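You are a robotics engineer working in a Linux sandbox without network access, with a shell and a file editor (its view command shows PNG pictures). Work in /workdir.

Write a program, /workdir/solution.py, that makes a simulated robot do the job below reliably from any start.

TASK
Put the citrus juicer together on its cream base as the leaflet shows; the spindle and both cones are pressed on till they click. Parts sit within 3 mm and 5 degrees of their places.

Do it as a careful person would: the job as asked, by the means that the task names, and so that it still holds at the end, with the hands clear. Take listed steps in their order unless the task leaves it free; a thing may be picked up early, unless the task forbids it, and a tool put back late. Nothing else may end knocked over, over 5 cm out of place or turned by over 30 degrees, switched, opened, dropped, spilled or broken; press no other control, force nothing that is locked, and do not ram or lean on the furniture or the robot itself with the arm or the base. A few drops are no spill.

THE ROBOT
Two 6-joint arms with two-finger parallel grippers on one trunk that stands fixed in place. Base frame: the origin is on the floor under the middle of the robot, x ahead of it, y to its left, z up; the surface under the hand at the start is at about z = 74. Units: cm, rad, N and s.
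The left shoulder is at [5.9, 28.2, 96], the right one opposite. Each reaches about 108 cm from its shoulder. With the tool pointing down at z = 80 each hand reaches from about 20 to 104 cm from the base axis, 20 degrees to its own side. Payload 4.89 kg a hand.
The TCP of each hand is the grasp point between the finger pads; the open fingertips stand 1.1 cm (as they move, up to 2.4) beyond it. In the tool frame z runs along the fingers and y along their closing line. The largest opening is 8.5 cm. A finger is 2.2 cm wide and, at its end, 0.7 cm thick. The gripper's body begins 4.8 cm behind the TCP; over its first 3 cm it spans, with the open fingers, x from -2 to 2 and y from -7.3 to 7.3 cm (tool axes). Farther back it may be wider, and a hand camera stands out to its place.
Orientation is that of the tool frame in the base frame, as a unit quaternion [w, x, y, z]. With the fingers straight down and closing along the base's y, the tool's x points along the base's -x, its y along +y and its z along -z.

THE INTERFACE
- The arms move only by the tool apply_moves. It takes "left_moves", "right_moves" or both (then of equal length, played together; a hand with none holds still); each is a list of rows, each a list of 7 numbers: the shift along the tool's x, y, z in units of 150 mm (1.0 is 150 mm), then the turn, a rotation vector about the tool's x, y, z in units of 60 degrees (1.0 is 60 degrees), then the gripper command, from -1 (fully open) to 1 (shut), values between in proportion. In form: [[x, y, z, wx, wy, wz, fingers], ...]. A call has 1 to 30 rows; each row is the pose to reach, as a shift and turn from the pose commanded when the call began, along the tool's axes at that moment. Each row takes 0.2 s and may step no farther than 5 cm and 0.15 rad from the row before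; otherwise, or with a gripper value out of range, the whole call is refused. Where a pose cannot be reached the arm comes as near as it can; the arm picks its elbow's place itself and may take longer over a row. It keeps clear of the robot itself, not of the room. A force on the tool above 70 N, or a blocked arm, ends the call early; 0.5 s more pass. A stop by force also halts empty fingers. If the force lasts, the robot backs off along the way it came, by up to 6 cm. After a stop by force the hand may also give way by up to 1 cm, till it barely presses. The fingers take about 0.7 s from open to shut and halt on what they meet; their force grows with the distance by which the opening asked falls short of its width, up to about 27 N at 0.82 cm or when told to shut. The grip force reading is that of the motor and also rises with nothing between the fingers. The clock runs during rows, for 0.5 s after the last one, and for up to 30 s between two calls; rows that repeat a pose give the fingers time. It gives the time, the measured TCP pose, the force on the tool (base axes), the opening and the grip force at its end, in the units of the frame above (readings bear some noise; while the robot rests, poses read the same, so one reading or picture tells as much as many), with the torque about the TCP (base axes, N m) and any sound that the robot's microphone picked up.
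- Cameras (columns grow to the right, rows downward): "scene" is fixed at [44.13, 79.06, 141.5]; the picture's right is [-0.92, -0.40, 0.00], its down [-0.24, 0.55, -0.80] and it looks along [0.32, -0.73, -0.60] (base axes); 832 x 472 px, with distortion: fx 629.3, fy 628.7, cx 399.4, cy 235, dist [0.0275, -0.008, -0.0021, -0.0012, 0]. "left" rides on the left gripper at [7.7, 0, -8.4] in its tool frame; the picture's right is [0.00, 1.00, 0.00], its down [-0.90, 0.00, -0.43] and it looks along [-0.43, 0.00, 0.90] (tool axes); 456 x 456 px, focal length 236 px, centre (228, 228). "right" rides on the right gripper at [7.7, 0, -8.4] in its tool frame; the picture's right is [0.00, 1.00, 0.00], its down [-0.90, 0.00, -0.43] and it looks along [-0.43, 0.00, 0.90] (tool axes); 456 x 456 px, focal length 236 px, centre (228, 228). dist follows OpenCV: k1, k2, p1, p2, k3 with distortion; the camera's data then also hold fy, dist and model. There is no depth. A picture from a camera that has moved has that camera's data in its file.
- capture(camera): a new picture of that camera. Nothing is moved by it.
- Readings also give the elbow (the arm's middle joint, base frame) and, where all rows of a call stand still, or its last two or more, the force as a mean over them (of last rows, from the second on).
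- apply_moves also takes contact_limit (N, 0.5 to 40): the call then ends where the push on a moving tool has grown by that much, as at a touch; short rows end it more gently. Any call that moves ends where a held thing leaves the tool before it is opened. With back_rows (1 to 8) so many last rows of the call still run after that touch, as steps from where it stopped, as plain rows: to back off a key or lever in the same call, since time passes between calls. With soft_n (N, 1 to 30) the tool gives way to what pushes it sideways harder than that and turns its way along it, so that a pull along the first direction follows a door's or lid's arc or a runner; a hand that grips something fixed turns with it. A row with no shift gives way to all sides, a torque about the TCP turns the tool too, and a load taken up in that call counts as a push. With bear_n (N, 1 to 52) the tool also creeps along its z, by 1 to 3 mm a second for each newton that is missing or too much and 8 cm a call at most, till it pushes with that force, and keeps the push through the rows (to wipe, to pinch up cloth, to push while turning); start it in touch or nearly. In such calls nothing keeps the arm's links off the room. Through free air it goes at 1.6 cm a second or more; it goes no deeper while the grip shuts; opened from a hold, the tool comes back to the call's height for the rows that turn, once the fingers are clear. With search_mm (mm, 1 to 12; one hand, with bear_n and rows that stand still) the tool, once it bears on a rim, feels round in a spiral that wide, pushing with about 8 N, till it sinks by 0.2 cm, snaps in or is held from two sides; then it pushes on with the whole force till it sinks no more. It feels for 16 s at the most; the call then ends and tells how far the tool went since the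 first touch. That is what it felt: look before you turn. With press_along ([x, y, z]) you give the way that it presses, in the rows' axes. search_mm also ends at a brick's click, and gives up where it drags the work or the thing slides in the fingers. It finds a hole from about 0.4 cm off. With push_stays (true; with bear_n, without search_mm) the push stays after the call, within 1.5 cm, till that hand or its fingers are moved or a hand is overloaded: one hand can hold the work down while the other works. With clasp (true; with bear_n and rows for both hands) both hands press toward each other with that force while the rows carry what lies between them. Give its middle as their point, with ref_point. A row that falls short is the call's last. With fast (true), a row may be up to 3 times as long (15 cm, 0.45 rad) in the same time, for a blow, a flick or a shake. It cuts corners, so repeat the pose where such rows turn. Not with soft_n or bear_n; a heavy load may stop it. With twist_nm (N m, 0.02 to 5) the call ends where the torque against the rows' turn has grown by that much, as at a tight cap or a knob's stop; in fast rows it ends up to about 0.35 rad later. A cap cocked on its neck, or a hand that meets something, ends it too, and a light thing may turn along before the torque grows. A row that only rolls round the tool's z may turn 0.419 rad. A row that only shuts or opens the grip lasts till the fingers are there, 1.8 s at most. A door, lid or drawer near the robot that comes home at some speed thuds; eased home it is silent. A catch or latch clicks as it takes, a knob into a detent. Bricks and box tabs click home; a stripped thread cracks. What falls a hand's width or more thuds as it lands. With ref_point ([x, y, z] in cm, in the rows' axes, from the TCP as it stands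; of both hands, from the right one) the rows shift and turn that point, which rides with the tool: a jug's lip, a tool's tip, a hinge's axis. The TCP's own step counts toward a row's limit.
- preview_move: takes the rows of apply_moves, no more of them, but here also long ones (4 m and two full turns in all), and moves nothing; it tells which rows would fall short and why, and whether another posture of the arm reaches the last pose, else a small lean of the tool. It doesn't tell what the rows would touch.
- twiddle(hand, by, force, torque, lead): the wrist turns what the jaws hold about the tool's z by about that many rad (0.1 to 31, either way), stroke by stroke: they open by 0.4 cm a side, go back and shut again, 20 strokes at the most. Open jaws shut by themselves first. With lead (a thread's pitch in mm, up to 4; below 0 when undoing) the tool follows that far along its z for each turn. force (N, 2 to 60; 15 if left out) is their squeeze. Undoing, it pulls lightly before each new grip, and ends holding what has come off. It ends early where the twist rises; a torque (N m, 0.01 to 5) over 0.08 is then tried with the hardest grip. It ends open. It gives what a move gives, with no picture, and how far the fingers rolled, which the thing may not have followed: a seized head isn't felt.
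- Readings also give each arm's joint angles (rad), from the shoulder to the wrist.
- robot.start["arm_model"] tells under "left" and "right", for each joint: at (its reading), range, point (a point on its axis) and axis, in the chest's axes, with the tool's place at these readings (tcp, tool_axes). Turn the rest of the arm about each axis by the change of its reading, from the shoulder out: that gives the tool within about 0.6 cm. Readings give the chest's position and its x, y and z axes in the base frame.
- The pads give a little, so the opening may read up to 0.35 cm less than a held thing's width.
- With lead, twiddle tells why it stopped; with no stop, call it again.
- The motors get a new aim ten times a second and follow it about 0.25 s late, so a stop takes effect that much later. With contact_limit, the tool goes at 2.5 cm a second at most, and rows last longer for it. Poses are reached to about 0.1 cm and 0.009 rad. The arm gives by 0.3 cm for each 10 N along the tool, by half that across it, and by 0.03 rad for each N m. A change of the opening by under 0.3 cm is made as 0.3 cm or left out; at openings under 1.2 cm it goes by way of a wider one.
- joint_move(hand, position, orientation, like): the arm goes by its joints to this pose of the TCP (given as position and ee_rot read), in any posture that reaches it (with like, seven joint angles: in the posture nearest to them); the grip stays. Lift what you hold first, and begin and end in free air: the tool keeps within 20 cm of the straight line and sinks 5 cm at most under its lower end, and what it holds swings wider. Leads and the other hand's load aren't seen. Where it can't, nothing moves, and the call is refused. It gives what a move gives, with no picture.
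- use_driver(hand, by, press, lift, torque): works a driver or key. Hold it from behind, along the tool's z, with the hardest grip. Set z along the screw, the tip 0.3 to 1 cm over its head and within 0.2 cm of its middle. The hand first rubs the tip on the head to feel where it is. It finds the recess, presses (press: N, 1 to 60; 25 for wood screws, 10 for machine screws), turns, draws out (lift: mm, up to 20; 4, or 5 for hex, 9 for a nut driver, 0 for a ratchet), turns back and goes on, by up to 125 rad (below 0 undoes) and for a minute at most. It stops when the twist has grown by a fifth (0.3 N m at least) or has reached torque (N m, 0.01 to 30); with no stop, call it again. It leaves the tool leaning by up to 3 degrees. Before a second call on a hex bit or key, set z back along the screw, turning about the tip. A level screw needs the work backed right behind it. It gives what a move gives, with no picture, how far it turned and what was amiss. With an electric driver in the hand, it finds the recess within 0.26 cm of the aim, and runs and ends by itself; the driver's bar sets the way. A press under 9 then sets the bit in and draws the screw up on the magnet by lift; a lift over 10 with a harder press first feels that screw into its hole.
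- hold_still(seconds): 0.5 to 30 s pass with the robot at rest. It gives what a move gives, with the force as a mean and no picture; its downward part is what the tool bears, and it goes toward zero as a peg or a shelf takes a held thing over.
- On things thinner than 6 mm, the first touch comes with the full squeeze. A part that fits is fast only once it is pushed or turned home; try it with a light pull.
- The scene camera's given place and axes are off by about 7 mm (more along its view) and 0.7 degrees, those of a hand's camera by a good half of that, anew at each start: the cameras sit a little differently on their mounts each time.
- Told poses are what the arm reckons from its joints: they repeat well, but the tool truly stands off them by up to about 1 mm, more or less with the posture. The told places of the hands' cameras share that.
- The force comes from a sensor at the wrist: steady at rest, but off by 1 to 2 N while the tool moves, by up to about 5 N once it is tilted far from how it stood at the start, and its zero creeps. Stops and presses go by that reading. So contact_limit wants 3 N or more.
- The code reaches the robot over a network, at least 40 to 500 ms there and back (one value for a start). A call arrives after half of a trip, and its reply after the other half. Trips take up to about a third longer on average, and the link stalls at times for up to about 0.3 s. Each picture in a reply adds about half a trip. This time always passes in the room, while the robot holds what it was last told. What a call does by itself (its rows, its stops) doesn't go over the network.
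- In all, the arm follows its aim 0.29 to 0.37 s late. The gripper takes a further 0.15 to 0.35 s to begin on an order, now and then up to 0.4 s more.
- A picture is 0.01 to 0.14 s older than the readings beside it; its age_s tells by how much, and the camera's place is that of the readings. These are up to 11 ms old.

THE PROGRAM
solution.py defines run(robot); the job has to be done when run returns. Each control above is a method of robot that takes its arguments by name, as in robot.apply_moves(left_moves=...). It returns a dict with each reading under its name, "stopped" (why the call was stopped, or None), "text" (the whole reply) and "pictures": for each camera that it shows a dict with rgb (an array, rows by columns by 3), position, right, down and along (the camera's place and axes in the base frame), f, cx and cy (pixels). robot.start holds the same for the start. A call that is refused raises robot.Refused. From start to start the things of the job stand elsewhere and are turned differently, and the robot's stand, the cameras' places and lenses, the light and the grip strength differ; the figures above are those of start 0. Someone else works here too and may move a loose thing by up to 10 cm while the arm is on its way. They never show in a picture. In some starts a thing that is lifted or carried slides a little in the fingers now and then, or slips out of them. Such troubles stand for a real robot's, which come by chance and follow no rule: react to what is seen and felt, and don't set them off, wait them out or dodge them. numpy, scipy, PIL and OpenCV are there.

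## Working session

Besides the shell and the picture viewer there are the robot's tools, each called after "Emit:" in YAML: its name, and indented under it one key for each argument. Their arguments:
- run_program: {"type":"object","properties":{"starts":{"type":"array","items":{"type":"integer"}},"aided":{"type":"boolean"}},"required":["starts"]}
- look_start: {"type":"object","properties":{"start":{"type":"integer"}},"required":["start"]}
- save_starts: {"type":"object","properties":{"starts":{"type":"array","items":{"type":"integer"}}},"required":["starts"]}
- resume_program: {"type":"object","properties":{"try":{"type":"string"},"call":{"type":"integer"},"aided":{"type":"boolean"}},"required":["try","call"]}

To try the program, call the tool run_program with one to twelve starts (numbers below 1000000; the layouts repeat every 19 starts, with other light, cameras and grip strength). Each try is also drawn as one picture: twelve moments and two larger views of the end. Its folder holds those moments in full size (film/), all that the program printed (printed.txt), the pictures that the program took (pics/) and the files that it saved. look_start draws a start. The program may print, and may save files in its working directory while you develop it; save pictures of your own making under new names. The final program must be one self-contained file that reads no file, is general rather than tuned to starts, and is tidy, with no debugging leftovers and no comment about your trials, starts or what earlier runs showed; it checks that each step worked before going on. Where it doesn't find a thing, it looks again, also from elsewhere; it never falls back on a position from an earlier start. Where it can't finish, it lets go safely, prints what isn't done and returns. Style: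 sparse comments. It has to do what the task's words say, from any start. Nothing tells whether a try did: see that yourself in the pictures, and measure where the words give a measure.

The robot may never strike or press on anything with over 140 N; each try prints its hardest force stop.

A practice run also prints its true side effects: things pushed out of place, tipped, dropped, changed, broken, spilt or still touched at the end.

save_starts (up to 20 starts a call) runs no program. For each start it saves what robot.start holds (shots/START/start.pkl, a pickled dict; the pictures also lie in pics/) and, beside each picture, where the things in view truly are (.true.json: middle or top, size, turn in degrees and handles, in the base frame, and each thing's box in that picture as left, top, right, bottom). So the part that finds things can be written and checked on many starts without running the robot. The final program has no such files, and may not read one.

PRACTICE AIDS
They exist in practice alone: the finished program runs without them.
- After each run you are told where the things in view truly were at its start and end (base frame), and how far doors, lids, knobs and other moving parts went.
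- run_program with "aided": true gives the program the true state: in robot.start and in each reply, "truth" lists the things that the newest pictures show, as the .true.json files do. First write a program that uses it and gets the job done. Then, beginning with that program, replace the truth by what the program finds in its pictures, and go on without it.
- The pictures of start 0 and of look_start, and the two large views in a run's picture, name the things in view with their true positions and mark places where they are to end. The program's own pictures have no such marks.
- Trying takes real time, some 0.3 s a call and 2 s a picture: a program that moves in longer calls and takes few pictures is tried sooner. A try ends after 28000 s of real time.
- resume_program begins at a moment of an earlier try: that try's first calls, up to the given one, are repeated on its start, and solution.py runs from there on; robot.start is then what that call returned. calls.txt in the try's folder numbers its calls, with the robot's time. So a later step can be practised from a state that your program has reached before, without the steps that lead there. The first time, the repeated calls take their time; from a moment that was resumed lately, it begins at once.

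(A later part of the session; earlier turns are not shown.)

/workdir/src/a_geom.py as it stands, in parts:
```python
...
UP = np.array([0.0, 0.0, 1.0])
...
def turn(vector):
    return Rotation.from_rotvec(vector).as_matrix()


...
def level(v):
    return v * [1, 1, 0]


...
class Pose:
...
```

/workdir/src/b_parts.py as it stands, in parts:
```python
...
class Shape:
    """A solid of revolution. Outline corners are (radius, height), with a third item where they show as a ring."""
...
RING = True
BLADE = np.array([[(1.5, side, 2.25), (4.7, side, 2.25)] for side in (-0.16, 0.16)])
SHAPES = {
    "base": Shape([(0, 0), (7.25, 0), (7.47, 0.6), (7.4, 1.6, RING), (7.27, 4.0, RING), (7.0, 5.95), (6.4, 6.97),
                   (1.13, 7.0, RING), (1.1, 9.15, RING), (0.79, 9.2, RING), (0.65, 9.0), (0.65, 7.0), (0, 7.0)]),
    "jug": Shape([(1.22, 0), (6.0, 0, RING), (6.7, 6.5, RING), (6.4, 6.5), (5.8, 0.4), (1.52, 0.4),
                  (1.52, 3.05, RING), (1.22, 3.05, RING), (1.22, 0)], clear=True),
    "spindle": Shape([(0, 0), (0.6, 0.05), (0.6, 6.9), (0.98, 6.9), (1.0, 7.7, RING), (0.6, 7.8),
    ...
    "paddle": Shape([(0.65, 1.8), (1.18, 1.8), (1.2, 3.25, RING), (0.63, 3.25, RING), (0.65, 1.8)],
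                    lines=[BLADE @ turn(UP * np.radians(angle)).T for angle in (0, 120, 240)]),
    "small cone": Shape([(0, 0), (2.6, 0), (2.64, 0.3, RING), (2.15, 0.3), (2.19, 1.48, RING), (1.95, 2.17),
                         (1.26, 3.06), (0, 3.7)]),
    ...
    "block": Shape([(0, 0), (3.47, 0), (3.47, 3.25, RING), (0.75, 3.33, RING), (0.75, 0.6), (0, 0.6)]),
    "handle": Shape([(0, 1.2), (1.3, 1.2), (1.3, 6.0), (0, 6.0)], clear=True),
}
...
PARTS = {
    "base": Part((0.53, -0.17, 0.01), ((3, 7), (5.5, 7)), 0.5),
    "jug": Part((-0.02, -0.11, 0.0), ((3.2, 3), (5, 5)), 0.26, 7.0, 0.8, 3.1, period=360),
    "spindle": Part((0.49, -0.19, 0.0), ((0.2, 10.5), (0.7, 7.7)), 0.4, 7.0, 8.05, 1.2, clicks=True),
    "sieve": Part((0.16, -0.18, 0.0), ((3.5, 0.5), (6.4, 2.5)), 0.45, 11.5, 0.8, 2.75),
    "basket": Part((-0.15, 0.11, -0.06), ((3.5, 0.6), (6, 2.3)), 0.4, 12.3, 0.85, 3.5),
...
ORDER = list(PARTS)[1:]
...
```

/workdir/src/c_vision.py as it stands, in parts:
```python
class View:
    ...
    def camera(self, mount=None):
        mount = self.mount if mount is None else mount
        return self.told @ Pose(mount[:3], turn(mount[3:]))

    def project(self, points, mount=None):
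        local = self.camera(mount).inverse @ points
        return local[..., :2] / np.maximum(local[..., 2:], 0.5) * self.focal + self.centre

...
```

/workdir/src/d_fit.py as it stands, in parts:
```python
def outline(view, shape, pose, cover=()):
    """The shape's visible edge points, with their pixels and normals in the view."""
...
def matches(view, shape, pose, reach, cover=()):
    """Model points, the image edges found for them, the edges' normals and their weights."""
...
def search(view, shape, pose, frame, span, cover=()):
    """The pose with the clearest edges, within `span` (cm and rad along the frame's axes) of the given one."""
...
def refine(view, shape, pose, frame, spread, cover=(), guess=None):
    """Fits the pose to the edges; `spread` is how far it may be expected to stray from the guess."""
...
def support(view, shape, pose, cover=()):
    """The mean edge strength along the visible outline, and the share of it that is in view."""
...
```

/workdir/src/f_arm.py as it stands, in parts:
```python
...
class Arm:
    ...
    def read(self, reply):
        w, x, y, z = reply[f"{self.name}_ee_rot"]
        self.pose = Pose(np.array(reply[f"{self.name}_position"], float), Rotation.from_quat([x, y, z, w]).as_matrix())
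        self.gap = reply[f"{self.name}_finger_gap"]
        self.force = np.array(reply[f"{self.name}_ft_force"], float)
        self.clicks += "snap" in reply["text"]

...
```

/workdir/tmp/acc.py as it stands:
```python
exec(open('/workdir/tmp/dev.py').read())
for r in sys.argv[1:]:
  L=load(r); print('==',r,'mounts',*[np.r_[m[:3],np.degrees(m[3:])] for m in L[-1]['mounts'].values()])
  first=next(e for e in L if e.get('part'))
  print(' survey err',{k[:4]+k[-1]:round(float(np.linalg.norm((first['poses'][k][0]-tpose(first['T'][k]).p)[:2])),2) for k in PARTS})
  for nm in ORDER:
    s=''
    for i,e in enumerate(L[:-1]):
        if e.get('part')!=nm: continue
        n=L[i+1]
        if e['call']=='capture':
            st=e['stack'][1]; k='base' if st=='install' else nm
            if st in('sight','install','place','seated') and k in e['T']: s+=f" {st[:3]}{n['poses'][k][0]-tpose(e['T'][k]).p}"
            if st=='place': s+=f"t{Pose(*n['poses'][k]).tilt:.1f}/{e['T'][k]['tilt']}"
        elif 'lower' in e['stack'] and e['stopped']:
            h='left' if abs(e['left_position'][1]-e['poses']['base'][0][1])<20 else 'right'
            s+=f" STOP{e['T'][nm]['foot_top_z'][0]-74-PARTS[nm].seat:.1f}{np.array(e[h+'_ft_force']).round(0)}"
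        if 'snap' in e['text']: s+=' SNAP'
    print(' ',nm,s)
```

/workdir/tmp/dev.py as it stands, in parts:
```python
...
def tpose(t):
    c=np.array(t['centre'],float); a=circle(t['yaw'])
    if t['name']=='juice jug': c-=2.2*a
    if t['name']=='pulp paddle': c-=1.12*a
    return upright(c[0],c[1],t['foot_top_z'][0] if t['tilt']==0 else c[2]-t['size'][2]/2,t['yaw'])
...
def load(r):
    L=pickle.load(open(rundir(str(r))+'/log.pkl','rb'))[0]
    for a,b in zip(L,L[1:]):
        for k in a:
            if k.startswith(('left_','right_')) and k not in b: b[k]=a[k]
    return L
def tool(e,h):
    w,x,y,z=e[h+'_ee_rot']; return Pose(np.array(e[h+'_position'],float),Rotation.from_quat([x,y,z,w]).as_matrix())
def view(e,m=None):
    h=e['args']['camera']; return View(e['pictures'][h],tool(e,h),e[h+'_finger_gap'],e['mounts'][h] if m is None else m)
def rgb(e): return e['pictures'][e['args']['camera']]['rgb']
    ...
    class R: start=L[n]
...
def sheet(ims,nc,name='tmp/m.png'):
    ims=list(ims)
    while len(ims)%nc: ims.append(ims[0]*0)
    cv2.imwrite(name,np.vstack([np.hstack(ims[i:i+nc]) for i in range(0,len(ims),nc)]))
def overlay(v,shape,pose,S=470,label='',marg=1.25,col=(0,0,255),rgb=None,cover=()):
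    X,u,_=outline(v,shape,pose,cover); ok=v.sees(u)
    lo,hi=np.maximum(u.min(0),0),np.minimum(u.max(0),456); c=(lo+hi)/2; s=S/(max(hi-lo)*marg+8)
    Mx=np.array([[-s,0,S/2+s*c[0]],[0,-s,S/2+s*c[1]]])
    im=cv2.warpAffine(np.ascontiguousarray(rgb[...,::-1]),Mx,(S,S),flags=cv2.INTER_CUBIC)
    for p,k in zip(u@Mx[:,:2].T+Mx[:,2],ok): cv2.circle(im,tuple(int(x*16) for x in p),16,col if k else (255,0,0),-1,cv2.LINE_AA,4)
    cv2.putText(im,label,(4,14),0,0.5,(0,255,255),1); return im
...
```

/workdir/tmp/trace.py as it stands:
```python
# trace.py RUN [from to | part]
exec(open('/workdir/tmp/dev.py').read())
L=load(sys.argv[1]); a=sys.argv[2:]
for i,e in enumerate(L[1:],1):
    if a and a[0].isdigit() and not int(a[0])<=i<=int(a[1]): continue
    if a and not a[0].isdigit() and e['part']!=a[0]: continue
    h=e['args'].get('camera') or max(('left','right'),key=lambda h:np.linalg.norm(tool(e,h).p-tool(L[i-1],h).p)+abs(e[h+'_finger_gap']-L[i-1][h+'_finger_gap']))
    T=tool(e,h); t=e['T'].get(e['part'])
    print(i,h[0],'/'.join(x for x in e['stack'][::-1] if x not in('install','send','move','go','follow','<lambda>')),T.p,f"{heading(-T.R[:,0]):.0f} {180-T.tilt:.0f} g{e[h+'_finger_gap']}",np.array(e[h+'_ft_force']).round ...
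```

```bash
cd /workdir; python3 tmp/acc.py 1 9 12 14 18 | cut -c1-420; python3 tmp/trace.py 1 "large cone" | tail -22 | cut -c1-200;  python3 tmp/trace.py 9 "large cone" | tail -8 | cut -c1-200
```

```text
== 1 mounts [ 0.37 -0.12  0.04  0.35 -0.19 -0.1 ] [ 0.34 -0.25 -1.11 -0.24 -0.11 -0.04]
 survey err {'basee': 0.12, 'jugg': 0.24, 'spine': 0.13, 'sieve': 0.51, 'baskt': 0.23, 'padde': 0.09, 'smale': 0.21, 'large': 0.39, 'lidd': 0.23}
  jug  ins[-0.   -0.07 -0.2 ] sig[-0.01 -0.07  0.04] sig[-0.01 -0.07  0.04] sig[-0.01 -0.07  0.04] pla[ 0.01 -0.04  0.06]t0.8/0 STOP0.0[-0. -0.  1.] sea[-0.1   0.03 -0.2 ]
  spindle  ins[ 0.04 -0.02 -0.2 ] sig[-0.03 -0.13  0.  ] sig[-0.03 -0.13  0.  ] sig[ 0.07 -0.07 -0.  ] pla[ 0.08 -0.02 -0.03]t0.4/1 STOP0.1[ 0. -0.  1.] SNAP sea[ 0.03 -0.07 -0.2 ]
  sieve  ins[ 0.01 -0.03 -0.2 ] sig[-0.2  -0.    0.05] sig[-0.18  0.03  0.02] sig[-0.21 -0.03  0.01] pla[-0.11  0.   -0.03]t0.3/0 STOP0.0[0. 0. 1.] sea[-0.15  0.02 -0.2 ]
  basket  ins[ 0.03 -0.02 -0.2 ] sig[-0.08 -0.02  0.01] sig[-0.09 -0.02  0.02] sig[-0.07 -0.02  0.04] pla[-0.11 -0.03 -0.14]t0.4/1 STOP-0.0[-0. -0.  1.] sea[-0.17 -0.02 -0.2 ]
  paddle  ins[ 0.13 -0.05 -0.2 ] sig[-0.02 -0.09  0.  ] sig[-0.02 -0.09  0.  ] sig[-0.02 -0.09  0.  ] ins[ 0.13 -0.06 -0.2 ] sig[ 0.03 -0.05  0.  ] sig[ 0.03 -0.05  0.  ] sig[ 0.03 -0.05  0.  ] pla[ 0.09  0.01 -0.1 ]t0.2/0 STOP2.7[ 0.  0. -0.] STOP2.7[-2. -0.  1.] STOP0.0[-0.  0.  1.] sea[ 0.09 -0.03 -0.2 ]
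  small cone  ins[ 0.03 -0.01 -0.2 ] sig[-0.13  0.01  0.02] sig[-0.17  0.    0.03] sig[-0.18 -0.01  0.05] pla[-0.19  0.02  0.07]t0.1/0 STOP1.3[ 0. -0.  0.] STOP1.5[ 0. -1.  1.] STOP1.3[-0. -0.  1.] STOP1.2[-0. -1. -1.] STOP1.2[ 0. -0. -0.] STOP1.3[0. 0. 0.] STOP1.5[ 0. -0.  1.] STOP1.5[ 0. -0.  1.] STOP1.5[ 1. -0.  0.] STOP1.5[ 0. -1.  1.] STOP1.2[-0. -4. -2.] STOP0.1[ 0. -0.  1.] SNAP sea[ 0.04 -0.02 -0.2 ]
  large cone  ins[ 0.01  0.   -0.2 ] sig[-0.06  0.06  0.02] sig[-0.02  0.07  0.04] sig[-0.04  0.06  0.05] ins[ 0.02  0.04 -0.2 ] sig[-0.59 -0.33  0.62] sig[-0.49 -0.45  0.63]
  lid 
== 9 mounts [-0.14 -0.12  0.23  0.26  0.4  -0.14] [ 0.5   0.08 -0.26  0.03 -0.61 -0.53]
 survey err {'basee': 0.14, 'jugg': 0.28, 'spine': 0.27, 'sieve': 0.44, 'baskt': 0.54, 'padde': 0.27, 'smale': 0.2, 'large': 0.31, 'lidd': 0.4}
  jug  ins[-0.09  0.06 -0.09] sig[ 0.02 -0.06  0.05] sig[ 0.02 -0.06  0.05] sig[ 0.1  -0.02  0.05] pla[-0.15  0.05  0.08]t0.6/0 STOP0.0[0. 0. 0.] sea[-0.19  0.07 -0.09]
  spindle  ins[-0.13  0.07 -0.09] sig[-0.13  0.04  0.  ] sig[-0.13  0.04  0.  ] sig[-0.13  0.04  0.  ] pla[-0.03  0.07 -0.08]t0.5/0 STOP0.1[1. 0. 1.] SNAP sea[-0.09  0.05 -0.09]
  sieve  ins[-0.14  0.03 -0.09] sig[-0.19  0.08 -0.  ] sig[-0.18  0.1  -0.03] sig[-0.18  0.07 -0.06] pla[-0.22  0.14 -0.07]t0.2/0 STOP0.0[0. 0. 1.] sea[-0.22  0.03 -0.09]
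  basket  ins[-0.14  0.07 -0.09] sig[-0.19  0.13  0.02] sig[-0.21  0.17  0.03] sig[-0.18  0.14  0.05] pla[-0.25  0.06  0.03]t0.2/0 STOP-0.0[0. 1. 2.] sea[-0.22  0.11 -0.09]
  paddle  ins[-0.13  0.06 -0.09] sig[-0.05  0.09  0.  ] sig[-0.09  0.13  0.  ] sig[-0.04  0.1  -0.  ] pla[-0.12  0.05  0.03]t0.1/0 STOP0.0[0. 0. 2.] sea[-0.05  0.06 -0.09]
  small cone  ins[-0.14 -0.09 -0.09] sig[-0.23 -0.06  0.01] sig[-0.23 -0.1   0.01] sig[-0.24 -0.07  0.01] pla[-0.23 -0.13  0.01]t0.6/0 STOP1.4[-1.  0.  0.] STOP1.3[-0.  0. -0.] STOP1.2[-1. -0.  0.] STOP1.1[-1. -1. -1.] STOP0.1[-1.  0. -0.] SNAP sea[-0.24 -0.1  -0.09]
  large cone  ins[-0.12  0.04 -0.09] sig[-0.25  0.1   0.  ] sig[-0.3   0.12 -0.  ]
  lid 
== 12 mounts [-0.02 -0.25 -0.68 -0.08  0.06  0.26] [-0.13  0.35 -0.45  0.13  0.27  0.05]
 survey err {'basee': 0.06, 'jugg': 0.06, 'spine': 0.26, 'sieve': 0.34, 'baskt': 0.29, 'padde': 0.26, 'smale': 0.2, 'large': 0.22, 'lidd': 0.4}
  jug  ins[ 0.03  0.09 -0.01] sig[-0.05  0.04  0.  ] sig[-0.05  0.04  0.  ] sig[-0.11  0.07  0.02] pla[ 0.03 -0.01  0.03]t0.6/0 STOP0.0[-1. -0. -1.] sea[ 0.    0.03 -0.01]
  spindle  ins[ 0.04  0.09 -0.01] sig[-0.06  0.03  0.  ] sig[-0.06  0.03  0.  ] sig[-0.06  0.03  0.  ] pla[ 0.18 -0.   -0.21]t0.4/0 STOP0.1[0. 0. 1.] SNAP sea[ 0.1   0.04 -0.01]
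  sieve  ins[-0.02 -0.   -0.01] sig[-0.18  0.    0.04] sig[-0.18 -0.02  0.03] sig[-0.16  0.02  0.  ] pla[-0.16 -0.03  0.06]t0.2/0 STOP2.0[-2.  0. -1.] STOP1.4[-4. -1. -3.] STOP1.8[-5. -1. -3.] STOP2.3[-1. -0. -1.] STOP0.0[-1. -0.  1.] sea[-0.15 -0.01 -0.01]
  basket  ins[-0.04  0.03 -0.01] sig[-0.2   0.11  0.01] sig[-0.19  0.08  0.04] sig[-0.15  0.09  0.06] pla[-0.19 -0.05  0.14]t0.5/0 STOP-0.0[-1.  1.  0.] sea[-0.18  0.02 -0.01]
  paddle  ins[ 0.    0.06 -0.01] sig[-0.06  0.04  0.  ] sig[-0.06  0.04  0.  ] sig[-0.08  0.05  0.  ] pla[-0.05  0.   -0.01]t0.8/0 STOP0.0[ 0. -0.  0.] sea[-0.08 -0.01 -0.01]
  small cone  ins[-0.02  0.04 -0.01] sig[-0.18  0.07  0.01] sig[-0.19  0.04  0.03] sig[-0.22  0.04  0.05] pla[-0.25 -0.02  0.09]t0.2/0 STOP1.4[-1.  0. -0.] STOP1.5[-2.  1. -0.] STOP1.5[-1.  0. -0.] STOP1.4[-0.  1. -1.] STOP0.1[-0.  0. -0.] SNAP sea[-0.17 -0.01 -0.01]
  large cone  ins[ 0.08  0.2  -0.01] sig[-0.16  0.1   0.02] sig[-0.18  0.12  0.05] sig[-0.2   0.09  0.04] pla[-0.11  0.14 -0.05]t0.3/0 STOP1.0[-1. -0. -0.] STOP1.4[-2.  0. -0.] STOP1.3[-3. -1. -1.] STOP0.3[-1. -2. -1.] SNAP sea[-0.12  0.26 -0.01]
  lid  ins[ 0.01  0.03 -0.01] sig[-0.19  0.06  0.03] sig[-0.17  0.04  0.05] sig[-0.16  0.05  0.06] pla[-0.17 -0.03  0.05]t0.3/0 STOP0.0[-0. -0. -1.] sea[-0.12 -0.08 -0.01]
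== 14 mounts [ 0.04  0.    0.92 -0.   -0.06 -0.14] [-0.46 -0.06 -0.52  0.32 -0.11  0.06]
 survey err {'basee': 0.11, 'jugg': 0.12, 'spine': 0.14, 'sieve': 0.28, 'baskt': 0.27, 'padde': 0.17, 'smale': 0.06, 'large': 0.31, 'lidd': 0.33}
  jug  ins[-0.06 -0.03 -0.15] sig[ 0.04 -0.15  0.03] sig[ 0.04 -0.15  0.03] sig[ 0.04 -0.23  0.  ] pla[-0.02 -0.02 -0.04]t2.0/0 STOP0.0[ 0.  0. -2.] sea[ 0.02 -0.02 -0.15]
  spindle  ins[-0.03 -0.04 -0.15] sig[-0.01  0.06 -0.  ] sig[-0.01  0.06 -0.  ] sig[-0.01  0.06 -0.  ] pla[ 0.08 -0.11 -0.2 ]t0.3/1 STOP0.1[ 1. -0.  1.] SNAP sea[-0.01 -0.06 -0.15]
  sieve  ins[-0.04 -0.04 -0.15] sig[-0.16  0.   -0.04] sig[-0.14 -0.03 -0.09] sig[-0.14 -0.04 -0.13] pla[-0.22 -0.07 -0.07]t0.2/0 STOP0.0[ 1. -0.  0.] sea[-0.16  0.03 -0.15]
  basket  ins[-0.09 -0.14 -0.15] sig[-0.28 -0.13  0.01] sig[-0.26 -0.13  0.03] sig[-0.29 -0.13 -0.01] pla[-0.17 -0.15 -0.18]t0.1/0 STOP-0.0[0. 0. 1.] sea[-0.21 -0.16 -0.15]
  paddle  ins[-0.12 -0.12 -0.15] sig[-0.11 -0.03 -0.  ] sig[-0.1  -0.02 -0.01] sig[-0.1  -0.02 -0.01] pla[-0.1  -0.02 -0.09]t0.2/0 STOP0.0[1. 0. 1.] sea[-0.09 -0.1  -0.15]
  small cone  ins[-0.08  0.01 -0.15] sig[-0.15 -0.01  0.01] sig[-0.16 -0.01  0.01] sig[-0.23  0.03  0.  ] pla[-0.31  0.04  0.  ]t1.0/0 STOP1.5[0. 0. 1.] STOP1.6[0. 1. 1.] STOP1.5[0. 0. 1.] STOP1.4[-0.  0.  0.] STOP1.3[ 1.  0. -0.] STOP1.4[1. 0. 1.] STOP1.6[1. 0. 2.] STOP1.6[ 0. -0.  1.] STOP1.6[0. 1. 1.] STOP1.5[1. 0. 1.] STOP1.3[-0. -2.  0.] STOP0.1[1. 0. 2.] SNAP sea[-0.19  0.01 -0.15]
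  large cone  ins[-0.12 -0.15 -0.15] sig[-0.27 -0.09  0.02] sig[-0.28 -0.11  0.03] sig[-0.29 -0.11  0.01] pla[-0.23 -0.08 -0.15]t0.0/0 STOP0.1[-1.  0.  1.] SNAP sea[-0.12 -0.12 -0.15]
  lid  ins[-0.13 -0.14 -0.15] sig[-0.27 -0.1   0.02] sig[-0.27 -0.09  0.02] sig[-0.28 -0.09  0.  ] pla[-0.2  -0.14  0.05]t0.4/0 STOP0.0[0. 0. 0.] sea[-0.23 -0.18 -0.15]
== 18 mounts [ 0.11 -0.19 -0.15  0.01 -0.25 -0.01] [ 0.08 -0.18 -0.5   0.07  0.15  0.29]
 survey err {'basee': 0.16, 'jugg': 0.11, 'spine': 0.22, 'sieve': 0.11, 'baskt': 0.03, 'padde': 0.14, 'smale': 0.12, 'large': 0.12, 'lidd': 0.19}
  jug  ins[ 0.1  -0.09 -0.08] sig[-4.8   1.74  0.  ] ins[ 0.11 -0.06 -0.08] sig[-0.   -0.1   0.04] sig[-0.   -0.1   0.04] sig[-0.03 -0.1  -0.01] pla[-0.08 -0.01  0.  ]t0.3/0 STOP1.9[ 0.  0. -2.] STOP1.9[-0.  1. -1.] STOP1.9[-1.  0. -1.] STOP0.0[ 0. -1.  0.] sea[ 0.09 -0.03 -0.08]
  spindle  ins[ 0.12 -0.1  -0.08] sig[ 0.12 -0.17 -0.  ] sig[ 0.12 -0.17 -0.  ] sig[ 0.12 -0.17 -0.  ] pla[ 0.25 -0.1  -0.16]t0.6/0 STOP0.1[0. 0. 0.] SNAP sea[ 0.14 -0.12 -0.08]
  sieve  ins[ 0.1  -0.08 -0.08] sig[-0.04 -0.12  0.02] sig[-0.09 -0.14 -0.01] sig[-0.05 -0.13 -0.03] pla[-0.04  0.03 -0.03]t0.3/0 STOP0.7[-2.  0. -1.] STOP0.4[-4.  3. -2.] STOP0.9[-5.  1. -1.] STOP0.9[-3.  0. -2.] STOP0.0[0. 0. 0.] sea[-0.02 -0.03 -0.08]
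  basket  ins[ 0.02 -0.05 -0.08] sig[-0.1   0.05  0.  ] sig[-0.08  0.04  0.03] sig[-0.1   0.04  0.  ] pla[-0.07 -0.06 -0.13]t0.4/1 STOP-0.0[-0. -0.  1.] sea[-0.1  -0.09 -0.08]
  paddle  ins[ 0.05 -0.02 -0.08] sig[0.06 0.03 0.  ] sig[0.11 0.   0.  ] sig[0.07 0.03 0.  ] pla[0.1  0.03 0.04]t0.5/0 STOP0.0[ 0. -0.  1.] sea[ 0.16 -0.06 -0.08]
  small cone  ins[ 0.03 -0.03 -0.08] sig[0.21 0.03 0.  ] sig[ 0.21  0.06 -0.01] sig[ 0.23  0.08 -0.01] pla[-0.2  -0.03  0.03]t0.9/0 STOP1.5[-1. -0.  0.] STOP1.6[-0.  1.  1.] STOP1.5[-0. -0. -1.] STOP0.7[-2.  0. -2.] STOP1.3[-0.  0. -1.] STOP1.4[-0.  0. -0.] STOP1.5[-1.  0. -0.] STOP1.6[-1. -0.  1.] STOP1.6[-1.  0.  0.] STOP1.5[-2. -0.  0.] STOP1.4[-0. -0. -1.] STOP0.1[-0.  0.  1.] SNAP sea[-0.11 -0.01 -0.08]
  large cone  ins[ 0.04 -0.06 -0.08] sig[-0.05 -0.1   0.02] sig[-0.08 -0.12  0.04] sig[-0.1  -0.1   0.02] pla[-0.11  0.04 -0.03]t0.4/0 STOP1.3[-0.  0. -0.] STOP1.5[-2.  1.  0.] STOP0.1[-4. -1.  1.] SNAP sea[ 0.03 -0.04 -0.08]
  lid  ins[ 0.07 -0.04 -0.08] sig[-0.04 -0.03  0.02] sig[-0.05 -0.01  0.04] sig[-0.05 -0.02  0.04] pla[ 0.01 -0.02  0.01]t0.3/0 STOP0.0[-0. -0.  0.] sea[ 0.05  0.02 -0.08]
288 l place/travel [93.09  8.86 92.23] -61 16 g0.24 [-0. -0. -0.] (array([84. , -4.1, 73.5]), 139) stopped in row 6 (left hand): the held thing left 
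289 l release/grip [93.1   8.86 92.2 ] -61 16 g1.8 [-0. -0.  0.] (array([83.8, -4.3, 73.4]), 131)
290 l release [93.09  8.89 99.89] -61 16 g1.8 [-0. -0.  0.] (array([83.8, -4.3, 73.4]), 132)
291 l find/travel [ 93.04   8.88 108.  ] -63 25 g1.8 [-1. -0.  1.] (array([83.8, -4.3, 73.4]), 132)
292 l find/travel [ 84.07  10.01 108.02] -20 15 g1.8 [-0. -0.  0.] (array([83.8, -4.3, 73.4]), 132)
293 l find/look [ 84.07  10.01 108.02] -20 15 g1.8 [-0. -0.  0.] (array([83.8, -4.3, 73.4]), 132)
294 l find/travel [ 84.02  29.92 108.09] -0 15 g1.8 [-0.  0.  1.] (array([83.8, -4.3, 73.4]), 132)
295 l find/look [ 84.02  29.92 108.09] -0 15 g1.8 [-0.  0.  1.] (array([83.8, -4.3, 73.4]), 132)
296 l travel [ 76.36  11.47 108.1 ] -10 10 g1.8 [ 0. -1. -1.] (array([83.8, -4.3, 73.4]), 132)
297 l travel [76.43 11.47 99.96] -10 10 g1.8 [ 1. -1. -0.] (array([83.8, -4.3, 73.4]), 132)
298 l look [76.43 11.47 99.96] -10 10 g1.8 [ 1. -1. -0.] (array([83.8, -4.3, 73.4]), 132)
299 l pick/grip [76.44 11.46 99.96] -10 10 g7.56 [ 0. -1. -0.] (array([83.8, -4.3, 73.4]), 132)
300 l pick/travel [ 82.65  -3.19 100.03] 102 12 g7.56 [-1.  0. -0.] (array([83.8, -4.3, 73.4]), 132)
301 l pick/travel [83.6  -5.42 99.86] 120 15 g7.56 [-1.  0.  0.] (array([83.8, -4.3, 73.4]), 132)
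302 l pick/travel [83.62 -5.4  86.25] 120 10 g7.56 [ 0. -1.  0.] (array([83.8, -4.3, 73.4]), 132)
303 l pick/sight/look [83.62 -5.4  86.25] 120 10 g7.56 [ 0. -1.  0.] (array([83.8, -4.3, 73.4]), 132)
304 l pick [83.17 -4.46 83.24] 120 10 g7.56 [ 0. -0.  0.] (array([83.8, -4.3, 73.4]), 132)
305 l pick/sight/look [83.17 -4.46 83.24] 120 10 g7.56 [ 0. -0.  0.] (array([83.8, -4.3, 73.4]), 132)
306 l pick [83.15 -4.54 83.24] 120 10 g7.56 [ 0. -0. -0.] (array([83.8, -4.3, 73.4]), 132)
307 l pick [83.47 -4.72 77.55] 120 11 g7.56 [-0.  0. -0.] (array([83.8, -4.3, 73.4]), 132) the left forearm leant on something, up to 36 N hardest press of base, trunk or arm so far: 36 N
308 l release/grip [83.55 -4.7  77.62] 120 11 g8.52 [0. 0. 0.] (array([83.8, -4.3, 73.4]), 132) the left forearm leant on something, up to 39 N hardest press of base, trunk or arm so far: 39 N
309 l release [83.42 -4.64 84.23] 120 10 g8.52 [-0. -0. -0.] (array([83.8, -4.3, 73.4]), 132) the left forearm leant on something, up to 39 N hardest press of base, trunk or arm so far: 39 N
228 l pick/travel [101.79  12.93  86.45] -20 30 g7.48 [-0.  0.  2.] (array([102.6,  12.7,  74. ]), 0)
229 l pick/sight/look [101.79  12.93  86.45] -20 30 g7.48 [-0.  0.  2.] (array([102.6,  12.7,  74. ]), 0)
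230 l pick [101.85  13.05  83.43] -20 30 g7.48 [-0.  1.  2.] (array([102.6,  12.7,  74. ]), 0)
231 l pick/sight/look [101.85  13.05  83.43] -20 30 g7.48 [-0.  1.  2.] (array([102.6,  12.7,  74. ]), 0)
232 l pick [101.71  13.    83.43] -20 30 g7.48 [0. 0. 2.] (array([102.6,  12.7,  74. ]), 0)
233 l pick [102.03  13.05  78.35] -19 31 g7.48 [-0.  0.  2.] (array([102.6,  12.7,  74. ]), 0) the left forearm leant on something, up to 56 N hardest press of base, trunk or arm so far: 56 N
234 l release/grip [102.12  13.11  78.52] -20 32 g8.53 [-0.  0.  1.] (array([102.6,  12.7,  74. ]), 0) the left forearm leant on something, up to 59 N hardest press of base, trunk or arm so far: 59 N
235 l release [101.94  13.01  84.38] -20 30 g8.53 [0. 0. 1.] (array([102.6,  12.7,  74. ]), 0) the left forearm leant on something, up to 58 N hardest press of base, trunk or arm so far: 59 N
```

```bash
cd /workdir
cat > tmp/bundle.py <<'E'
exec(open('/workdir/tmp/dev.py').read())
import scipy.sparse as sp
runs=sys.argv[1:]
obs=[]; mounts={}
for r in runs:
    L=load(r)
    for h in('left','right'): mounts[r,h]=L[-1]['mounts'][h].copy()
    for e in L:
        if e['call']!='capture': continue
        h=e['args']['camera']; v=view(e,mounts[r,h]); T={k:tpose(t) for k,t in e['T'].items()}
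        del v.colour
        for k,P in T.items():
            if e['T'][k]['tilt']>0: continue
            if k in e['seated'][1:] or (k==e['part'] and 'seated' in e['stack']): P.p[2]=74+PARTS[k].seat
            dist=np.linalg.norm(v.camera().p-P.p)
            if dist>45: continue
            if k in e['seated'][:-1] and k!='spindle' : continue
            cover=[(SHAPES[o],Q) for o,Q in T.items() if o!=k]
            s,share=support(v,SHAPES[k],P,cover)
            if share<0.55 or len(outline(v,SHAPES[k],P,cover)[0])<0.5*len(outline(v,SHAPES[k],P)[0]): continue
            Q=search(v,SHAPES[k],P,P,[.3,.3,0,0,0,0],cover); Q=refine(v,SHAPES[k],Q,P,[.3,.3,.1,0,0,.03*(k=='paddle')],cover,P)
            if support(v,SHAPES[k],Q,cover)[0]<(0.8*PARTS[k].contrast if k in PARTS else 0.25): continue
            obs.append(dict(r=r,h=h,v=v,k=k,P=Pose(P.p,Q.R),Q=Q,cover=cover,key=(r,k,*P.p.round(1)),pic=(r,h,*v.tool.p.round(0)),dist=dist,stack=e['stack'][1]))
print(len(obs),{k:sum(o['k']==k for o in obs) for k in SHAPES})
idx={}; pri=[]
def slot(key,sig):
    if key not in idx: idx[key]=len(pri); pri.extend(sig)
    return idx[key]
C0={k:s.corners.copy() for k,s in SHAPES.items()}
for k,c in C0.items():
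    sig=np.full(c.shape,0.1); sig[c[:,0]==0,0]=1e-4; sig[c[:,1]==0,1]=1e-4; sig[c[:,1]>=c[:,1].max()-0.02,1]=0.03
    slot(k,sig.ravel())
slot('lens',[0.002,0.5,0.5])
for o in obs:
    slot((o['r'],o['h']),[1,1,1,.03,.03,.03]); slot(o['key'],[.035,.035,.01 if o['P'].p[2]<74.05 else .035]); slot(o['pic'],[.02,.02,.02]); slot(('arm',o['r'],o['h']),[.05,.05,.05])
pri=np.array(pri); x=np.zeros(len(pri))
for (r,h),m in mounts.items():
    if (r,h) in idx: x[idx[r,h]:idx[r,h]+6]=m
def get(key,n): return x[idx[key]:idx[key]+n]
for it in range(6):
    rows=[];cols=[];vals=[];res=[];n0=0;stat={}
    for o in obs:
        v=o['v']; k=o['k']; sh=SHAPES[k]; m=get((o['r'],o['h']),6).copy(); v.mount=m
        v.focal0=getattr(v,'focal0',v.focal); v.c0=getattr(v,'c0',v.centre); l=get('lens',3); v.focal=v.focal0*(1+l[0]); v.centre=v.c0+l[1:]
        P=o['P']+get(o['key'],3)+get(o['pic'],3)+get(('arm',o['r'],o['h']),3)
        if it==0:
            v.mount=mounts[o['r'],o['h']]; pts,found,nrm,w=matches(v,sh,o['Q'],1.5,o['cover'])
        else: pts,found,nrm,w=matches(v,sh,P,2.0 if it<3 else 1.5,o['cover'])
        ok=w>0.02; pts,found,nrm,w=pts[ok],found[ok],nrm[ok],w[ok]
        if len(pts)<10: continue
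        X=P@pts; u=v.project(X); e=((u-found)*nrm).sum(1)
        Jp=np.stack([((v.project(X+1e-3*d)-u)*nrm).sum(1)/1e-3 for d in np.eye(3)],1)
        Jm=np.stack([((v.project(X,m+1e-4*d)-u)*nrm).sum(1)/1e-4 for d in np.eye(6)],1)
        rho=np.hypot(pts[:,0],pts[:,1]); rz=np.c_[rho,pts[:,2]]; c=sh.corners; d=np.diff(c,axis=0)
        s=np.clip(((rz[:,None]-c[:-1])*d).sum(2)/(d*d).sum(1),0,1); dd=np.linalg.norm(rz[:,None]-c[:-1]-s[...,None]*d,axis=2)
        i=dd.argmin(1); s=s[np.arange(len(i)),i]; on=dd.min(1)<0.01
        jr=(Jp*(level(pts)/np.maximum(rho,1e-6)[:,None]@P.R.T)).sum(1)*on; jz=Jp[:,2]*on
        W=w/(1+(e/0.5)**2)**0.5*np.sqrt(40/(w.sum()+10))/0.35
        n=len(e); rr=np.arange(n)+n0
        def add(col,val): rows.append(rr); cols.append(np.broadcast_to(col,n)); vals.append(val*W)
        for j in range(3):
            for key in(o['key'],o['pic'],('arm',o['r'],o['h'])): add(idx[key]+j,Jp[:,j])
        for j in range(6): add(idx[o['r'],o['h']]+j,Jm[:,j])
        add(idx[k]+2*i,jr*(1-s)); add(idx[k]+2*i+1,jz*(1-s)); add(idx[k]+2*i+2,jr*s); add(idx[k]+2*i+3,jz*s)
        add(idx['lens'],((u-v.centre)*nrm).sum(1)); add(idx['lens']+1,nrm[:,0]); add(idx['lens']+2,nrm[:,1])
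        res.append(e*W); n0+=n; stat.setdefault(k,[]).append(np.median(np.abs(e)))
    J=sp.csr_matrix((np.concatenate(vals),(np.concatenate(rows),np.concatenate(cols))),shape=(n0,len(x))); e=np.concatenate(res)
    H=(J.T@J).toarray()+np.diag(1/pri**2); x-=np.linalg.solve(H,J.T@e+x/pri**2)
    for k in C0: SHAPES[k].corners=C0[k]+get(k,C0[k].size).reshape(-1,2)
    print(it,{k[:5]:round(float(np.mean(s)),2) for k,s in stat.items()},get('lens',3)*[100,1,1])
for k,s in SHAPES.items():
    print(k,', '.join(f"({r:.2f}, {z:.2f}{', RING' if i in s.rings else ''})"+('*' if np.abs([r,z]-C0[k][i]).max()>0.07 else '') for i,(r,z) in enumerate(s.corners)))
for (r,h),m in mounts.items():
    q=get((r,h),6); d=q-m; print(r,h,np.r_[q[:3],np.degrees(q[3:])],'diff',np.r_[d[:3],np.degrees(d[3:])],'arm',get(('arm',r,h),3))
pickle.dump(({k:s.corners for k,s in SHAPES.items()},{k:get(k,6).copy() for k in mounts}),open('tmp/bundle.pkl','wb'))
E
free -g | head -2; time python3 tmp/bundle.py 0 1 3 9 12 14 18
```

```text
               total        used        free      shared  buff/cache   available
Mem:               3           0           3           0           0           3
992 {'base': 100, 'jug': 70, 'spindle': 77, 'sieve': 148, 'basket': 167, 'paddle': 57, 'small cone': 135, 'large cone': 151, 'lid': 28, 'block': 59, 'handle': 0}
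0 {'jug': 1.08, 'base': 0.76, 'large': 1.07, 'sieve': 1.35, 'baske': 1.59, 'lid': 1.23, 'spind': 0.86, 'block': 0.98, 'paddl': 0.95, 'small': 1.16} [-0.1  -0.02 -0.11]
1 {'jug': 0.48, 'base': 0.31, 'large': 0.29, 'sieve': 0.28, 'baske': 0.43, 'lid': 0.38, 'spind': 0.3, 'block': 0.29, 'paddl': 0.43, 'small': 0.36} [-0.07 -0.02 -0.13]
2 {'jug': 0.33, 'base': 0.21, 'large': 0.21, 'sieve': 0.18, 'baske': 0.27, 'lid': 0.24, 'spind': 0.23, 'block': 0.19, 'paddl': 0.37, 'small': 0.29} [-0.05 -0.02 -0.12]
3 {'jug': 0.28, 'base': 0.18, 'large': 0.19, 'sieve': 0.17, 'baske': 0.23, 'lid': 0.22, 'spind': 0.22, 'block': 0.18, 'paddl': 0.35, 'small': 0.26} [-0.04 -0.02 -0.12]
4 {'jug': 0.27, 'base': 0.17, 'large': 0.19, 'sieve': 0.16, 'baske': 0.22, 'lid': 0.22, 'spind': 0.22, 'block': 0.18, 'paddl': 0.34, 'small': 0.25} [-0.03 -0.02 -0.13]
5 {'jug': 0.26, 'base': 0.18, 'large': 0.19, 'sieve': 0.16, 'baske': 0.22, 'lid': 0.21, 'spind': 0.22, 'block': 0.18, 'paddl': 0.34, 'small': 0.24} [-0.02 -0.02 -0.12]
base (0.00, 0.00), (7.25, -0.00), (7.38, 0.15)*, (7.36, 1.18, RING)*, (7.23, 3.94, RING), (7.00, 5.96), (6.51, 6.84)*, (1.13, 6.89, RING)*, (1.17, 8.99, RING)*, (0.78, 9.22, RING), (0.66, 9.01), (0.65, 7.00), (0.00, 7.00)
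jug (1.22, 0.00), (5.97, 0.00, RING), (6.82, 6.46, RING)*, (6.51, 6.49)*, (5.87, 0.24)*, (1.54, 0.40), (1.55, 2.97, RING)*, (1.24, 2.97, RING)*, (1.22, 0.00)
spindle (0.00, 0.00), (0.59, 0.05), (0.59, 6.90), (0.98, 6.92), (1.01, 7.79, RING)*, (0.61, 7.79), (0.61, 10.74, RING), (0.00, 10.90)
sieve (1.10, 0.00), (5.74, -0.00), (6.10, 2.29)*, (6.92, 2.22)*, (6.93, 2.26, RING)*, (6.09, 2.27, RING)*, (5.56, 0.37, RING)*, (1.41, 0.50), (1.29, 2.48), (1.06, 2.48, RING)*, (1.10, 0.00)
basket (1.50, 0.00), (5.10, 0.00), (5.70, 1.65), (6.88, 1.42)*, (6.90, 3.38, RING)*, (6.58, 3.37, RING)*, (6.50, 2.30), (5.60, 1.95, RING)*, (5.00, 0.39, RING)*, (1.75, 0.60), (1.72, 2.80), (1.49, 2.64, RING)*, (1.50, 0.00)
paddle (0.65, 1.80), (1.20, 1.81), (1.21, 3.20, RING), (0.64, 3.21, RING), (0.65, 1.80)
small cone (0.00, 0.00), (2.57, -0.00), (2.71, 0.28, RING)*, (2.19, 0.30), (2.22, 1.48, RING), (1.91, 2.20), (1.20, 3.09), (0.00, 3.75)
large cone (-0.00, 0.00), (2.92, -0.00)*, (2.92, 2.06)*, (2.42, 3.27), (1.54, 4.36)*, (0.00, 5.65)*
lid (6.30, 0.00), (6.30, 0.80), (7.35, 0.94)*, (7.36, 1.08, RING)*, (6.80, 1.40), (5.88, 5.94, RING)*, (3.48, 8.12)*, (1.09, 7.95, RING)*, (1.30, 9.85, RING)*, (0.00, 10.00)
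block (0.00, -0.00), (3.49, -0.00), (3.49, 3.17, RING)*, (0.73, 3.29, RING), (0.75, 0.60), (0.00, 0.60)
handle (0.00, 1.20), (1.30, 1.20), (1.30, 6.00), (0.00, 6.00)
0 left [ 0.43  0.07  0.11 -0.17 -0.12 -0.35] diff [ 0.04 -0.02 -0.02 -0.13 -0.11  0.06] arm [0.02 0.07 0.05]
0 right [ 0.54 -0.19 -0.45  0.17  0.46  0.19] diff [-0.06 -0.   -0.05 -0.12  0.16 -0.11] arm [-0.08 -0.04 -0.06]
1 left [ 0.39 -0.13  0.02  0.22 -0.26 -0.06] diff [ 0.02 -0.01 -0.02 -0.13 -0.07  0.04] arm [-0.01 -0.03  0.06]
1 right [ 0.31 -0.21 -1.18 -0.33 -0.04  0.06] diff [-0.02  0.04 -0.07 -0.09  0.07  0.1 ] arm [ 0.11  0.01 -0.03]
3 left [-0.   -0.18 -0.03  0.43 -0.01 -0.29] diff [ 0.02 -0.02 -0.03 -0.15 -0.06 -0.  ] arm [ 0.06  0.04 -0.01]
3 right [ 0.19  0.13 -0.06 -0.08 -0.11 -0.01] diff [-0.04  0.05 -0.11 -0.09  0.08  0.05] arm [-0.02  0.07 -0.01]
9 left [-0.13 -0.12  0.23  0.13  0.37 -0.04] diff [ 0.01 -0.01 -0.   -0.13 -0.03  0.1 ] arm [-0.06  0.05 -0.01]
9 right [ 0.36  0.1  -0.38 -0.13 -0.31 -0.5 ] diff [-0.14  0.02 -0.11 -0.17  0.3   0.03] arm [-0.1  -0.11  0.04]
12 left [-0.02 -0.19 -0.71 -0.05  0.04  0.35] diff [-0.01  0.06 -0.03  0.04 -0.02  0.09] arm [0.02 0.08 0.03]
12 right [-0.16  0.29 -0.44 -0.02  0.31  0.11] diff [-0.02 -0.06  0.01 -0.15  0.05  0.06] arm [-0.07  0.01 -0.02]
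14 left [ 0.05  0.04  0.87 -0.02 -0.11 -0.19] diff [ 0.01  0.04 -0.04 -0.02 -0.04 -0.05] arm [-0.03 -0.04 -0.07]
14 right [-0.47 -0.05 -0.56  0.21 -0.07 -0.02] diff [-0.01  0.   -0.03 -0.11  0.03 -0.08] arm [-0.08 -0.05 -0.05]
18 left [ 0.14 -0.16 -0.18  0.01 -0.32  0.08] diff [ 0.03  0.04 -0.02 -0.01 -0.07  0.08] arm [ 0.07 -0.09 -0.03]
18 right [ 0.07 -0.15 -0.57 -0.02  0.19  0.17] diff [-0.01  0.03 -0.07 -0.09  0.04 -0.13] arm [0.12 0.04 0.05]
real	1m17.333s
user	1m14.353s
sys	0m3.048s
```

```bash
cd /workdir; cat > tmp/setshapes.py <<'E'
exec(open('/workdir/tmp/dev.py').read())
import textwrap
C,_=pickle.load(open('tmp/bundle.pkl','rb'))
s=open('src/b_parts.py').read()
a=s.index('SHAPES = {'); b=s.index('    "handle": Shape')
out='SHAPES = {\n'
f=lambda v: f'{abs(round(v,2)):g}'
for k,c in C.items():
    if k=='handle': continue
    items=[f"({f(r)},~{f(z)}{',~RING' if i in SHAPES[k].rings else ''})" for i,(r,z) in enumerate(c)]
    head=f'    "{k}": Shape(['
    tail='], clear=True),' if k=='jug' else '],' if k=='paddle' else ']),'
    out+=textwrap.fill(', '.join(items)+tail.replace(' ','~'),120,initial_indent=head,subsequent_indent=' '*len(head)).replace('~',' ')+'\n'
    if k=='paddle': out+='                    lines=[BLADE @ turn(UP * np.radians(angle)).T for angle in (0, 120, 240)]),\n'
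open('src/b_parts.py','w').write(s[:a]+out+s[b:])
E
python3 tmp/setshapes.py; sed -i "s/slot('lens',\[0.002,0.5,0.5\])/slot('lens',[1e-5,1e-3,1e-3])/" tmp/bundle.py
sed -i "s/mounts\[r,h\]=L\[-1\]\['mounts'\]\[h\].copy()/mounts[r,h]=OLD.get((r,h),L[-1]['mounts'][h]).copy()/; s/^obs=\[\]; mounts={}/obs=[]; mounts={}; OLD=pickle.load(open('tmp\/bundle.pkl','rb'))[1]/" tmp/bundle.py
python3 tmp/bundle.py 0 1 3 9 12 14 18 | sed -n 7,17p; python3 tmp/setshapes.py
cat > tmp/t2.py <<'E'
exec(open('/workdir/tmp/dev.py').read())
M=pickle.load(open('tmp/bundle.pkl','rb'))[1]
r=sys.argv[1]; L=load(r); ims=[]
for nm in ORDER:
    for st in('sight','place'):
        e=[e for e in L if e['call']=='capture' and e['part']==nm and e['stack'][1]==st][-1]
        v=view(e,M[r,e['args']['camera']]); P=tpose(e['T'][nm]); Q=refine(v,SHAPES[nm],search(v,SHAPES[nm],P,P,[.2,.2,0,0,0,0]),P,[.3,.3,.05,0,0,.05*(nm=='paddle')],(),P)
        if st=='place' or nm=='small cone': ims.append(overlay(v,SHAPES[nm],Q,S=440,rgb=rgb(e),label=f'{nm} {st} {Q.p-P.p}',marg=1.15))
sheet(ims,3)
E
python3 tmp/t2.py 14
```

```text
5 {'jug': 0.27, 'base': 0.18, 'large': 0.18, 'sieve': 0.16, 'baske': 0.16, 'lid': 0.21, 'spind': 0.22, 'block': 0.17, 'paddl': 0.33, 'small': 0.22} [-0. -0. -0.]
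base (0.00, 0.00), (7.25, -0.00), (7.36, -0.09)*, (7.33, 0.89, RING)*, (7.23, 3.92, RING), (7.00, 5.94), (6.52, 6.81), (1.13, 6.87, RING), (1.17, 8.97, RING), (0.78, 9.21, RING), (0.78, 9.21)*, (0.65, 7.00), (0.00, 7.00)
jug (1.22, 0.00), (5.94, 0.00, RING), (6.82, 6.44, RING), (6.51, 6.47), (5.88, 0.15)*, (1.54, 0.40), (1.55, 2.94, RING), (1.24, 2.94, RING), (1.22, -0.00)
spindle (0.00, 0.00), (0.57, 0.05), (0.61, 6.90), (0.98, 6.91), (1.01, 7.78, RING), (0.61, 7.78), (0.61, 10.72, RING), (0.00, 10.90)
sieve (1.10, 0.00), (5.76, -0.00), (6.09, 2.27), (6.93, 2.21), (6.93, 2.24, RING), (6.09, 2.25, RING), (5.56, 0.35, RING), (1.42, 0.50), (1.29, 2.46), (1.06, 2.46, RING), (1.10, 0.00)
basket (1.50, 0.00), (5.10, 0.00), (5.70, 1.65), (6.89, 1.40), (6.90, 3.36, RING), (6.58, 3.35, RING), (6.50, 2.30), (5.63, 1.76, RING)*, (5.00, 0.36, RING), (1.73, 0.60), (1.72, 2.80), (1.46, 2.46, RING)*, (1.50, 0.00)
paddle (0.65, 1.80), (1.20, 1.80), (1.21, 3.19, RING), (0.64, 3.20, RING), (0.65, 1.80)
small cone (0.00, -0.00), (2.40, 0.00)*, (2.71, 0.26, RING), (2.19, 0.30), (2.23, 1.47, RING), (1.87, 2.24), (1.16, 3.11), (-0.00, 3.75)
large cone (0.00, 0.00), (2.92, -0.00), (2.92, 2.05), (2.41, 3.27), (1.62, 4.26)*, (0.00, 5.66)
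lid (6.30, 0.00), (6.30, 0.80), (7.37, 0.97), (7.36, 1.03, RING), (6.80, 1.40), (5.89, 5.91, RING), (3.46, 8.07), (1.08, 7.89, RING), (1.30, 9.82, RING), (-0.00, 10.00)
block (0.00, -0.00), (3.49, -0.00), (3.49, 3.16, RING), (0.73, 3.27, RING), (0.75, 0.60), (0.00, 0.60)
```

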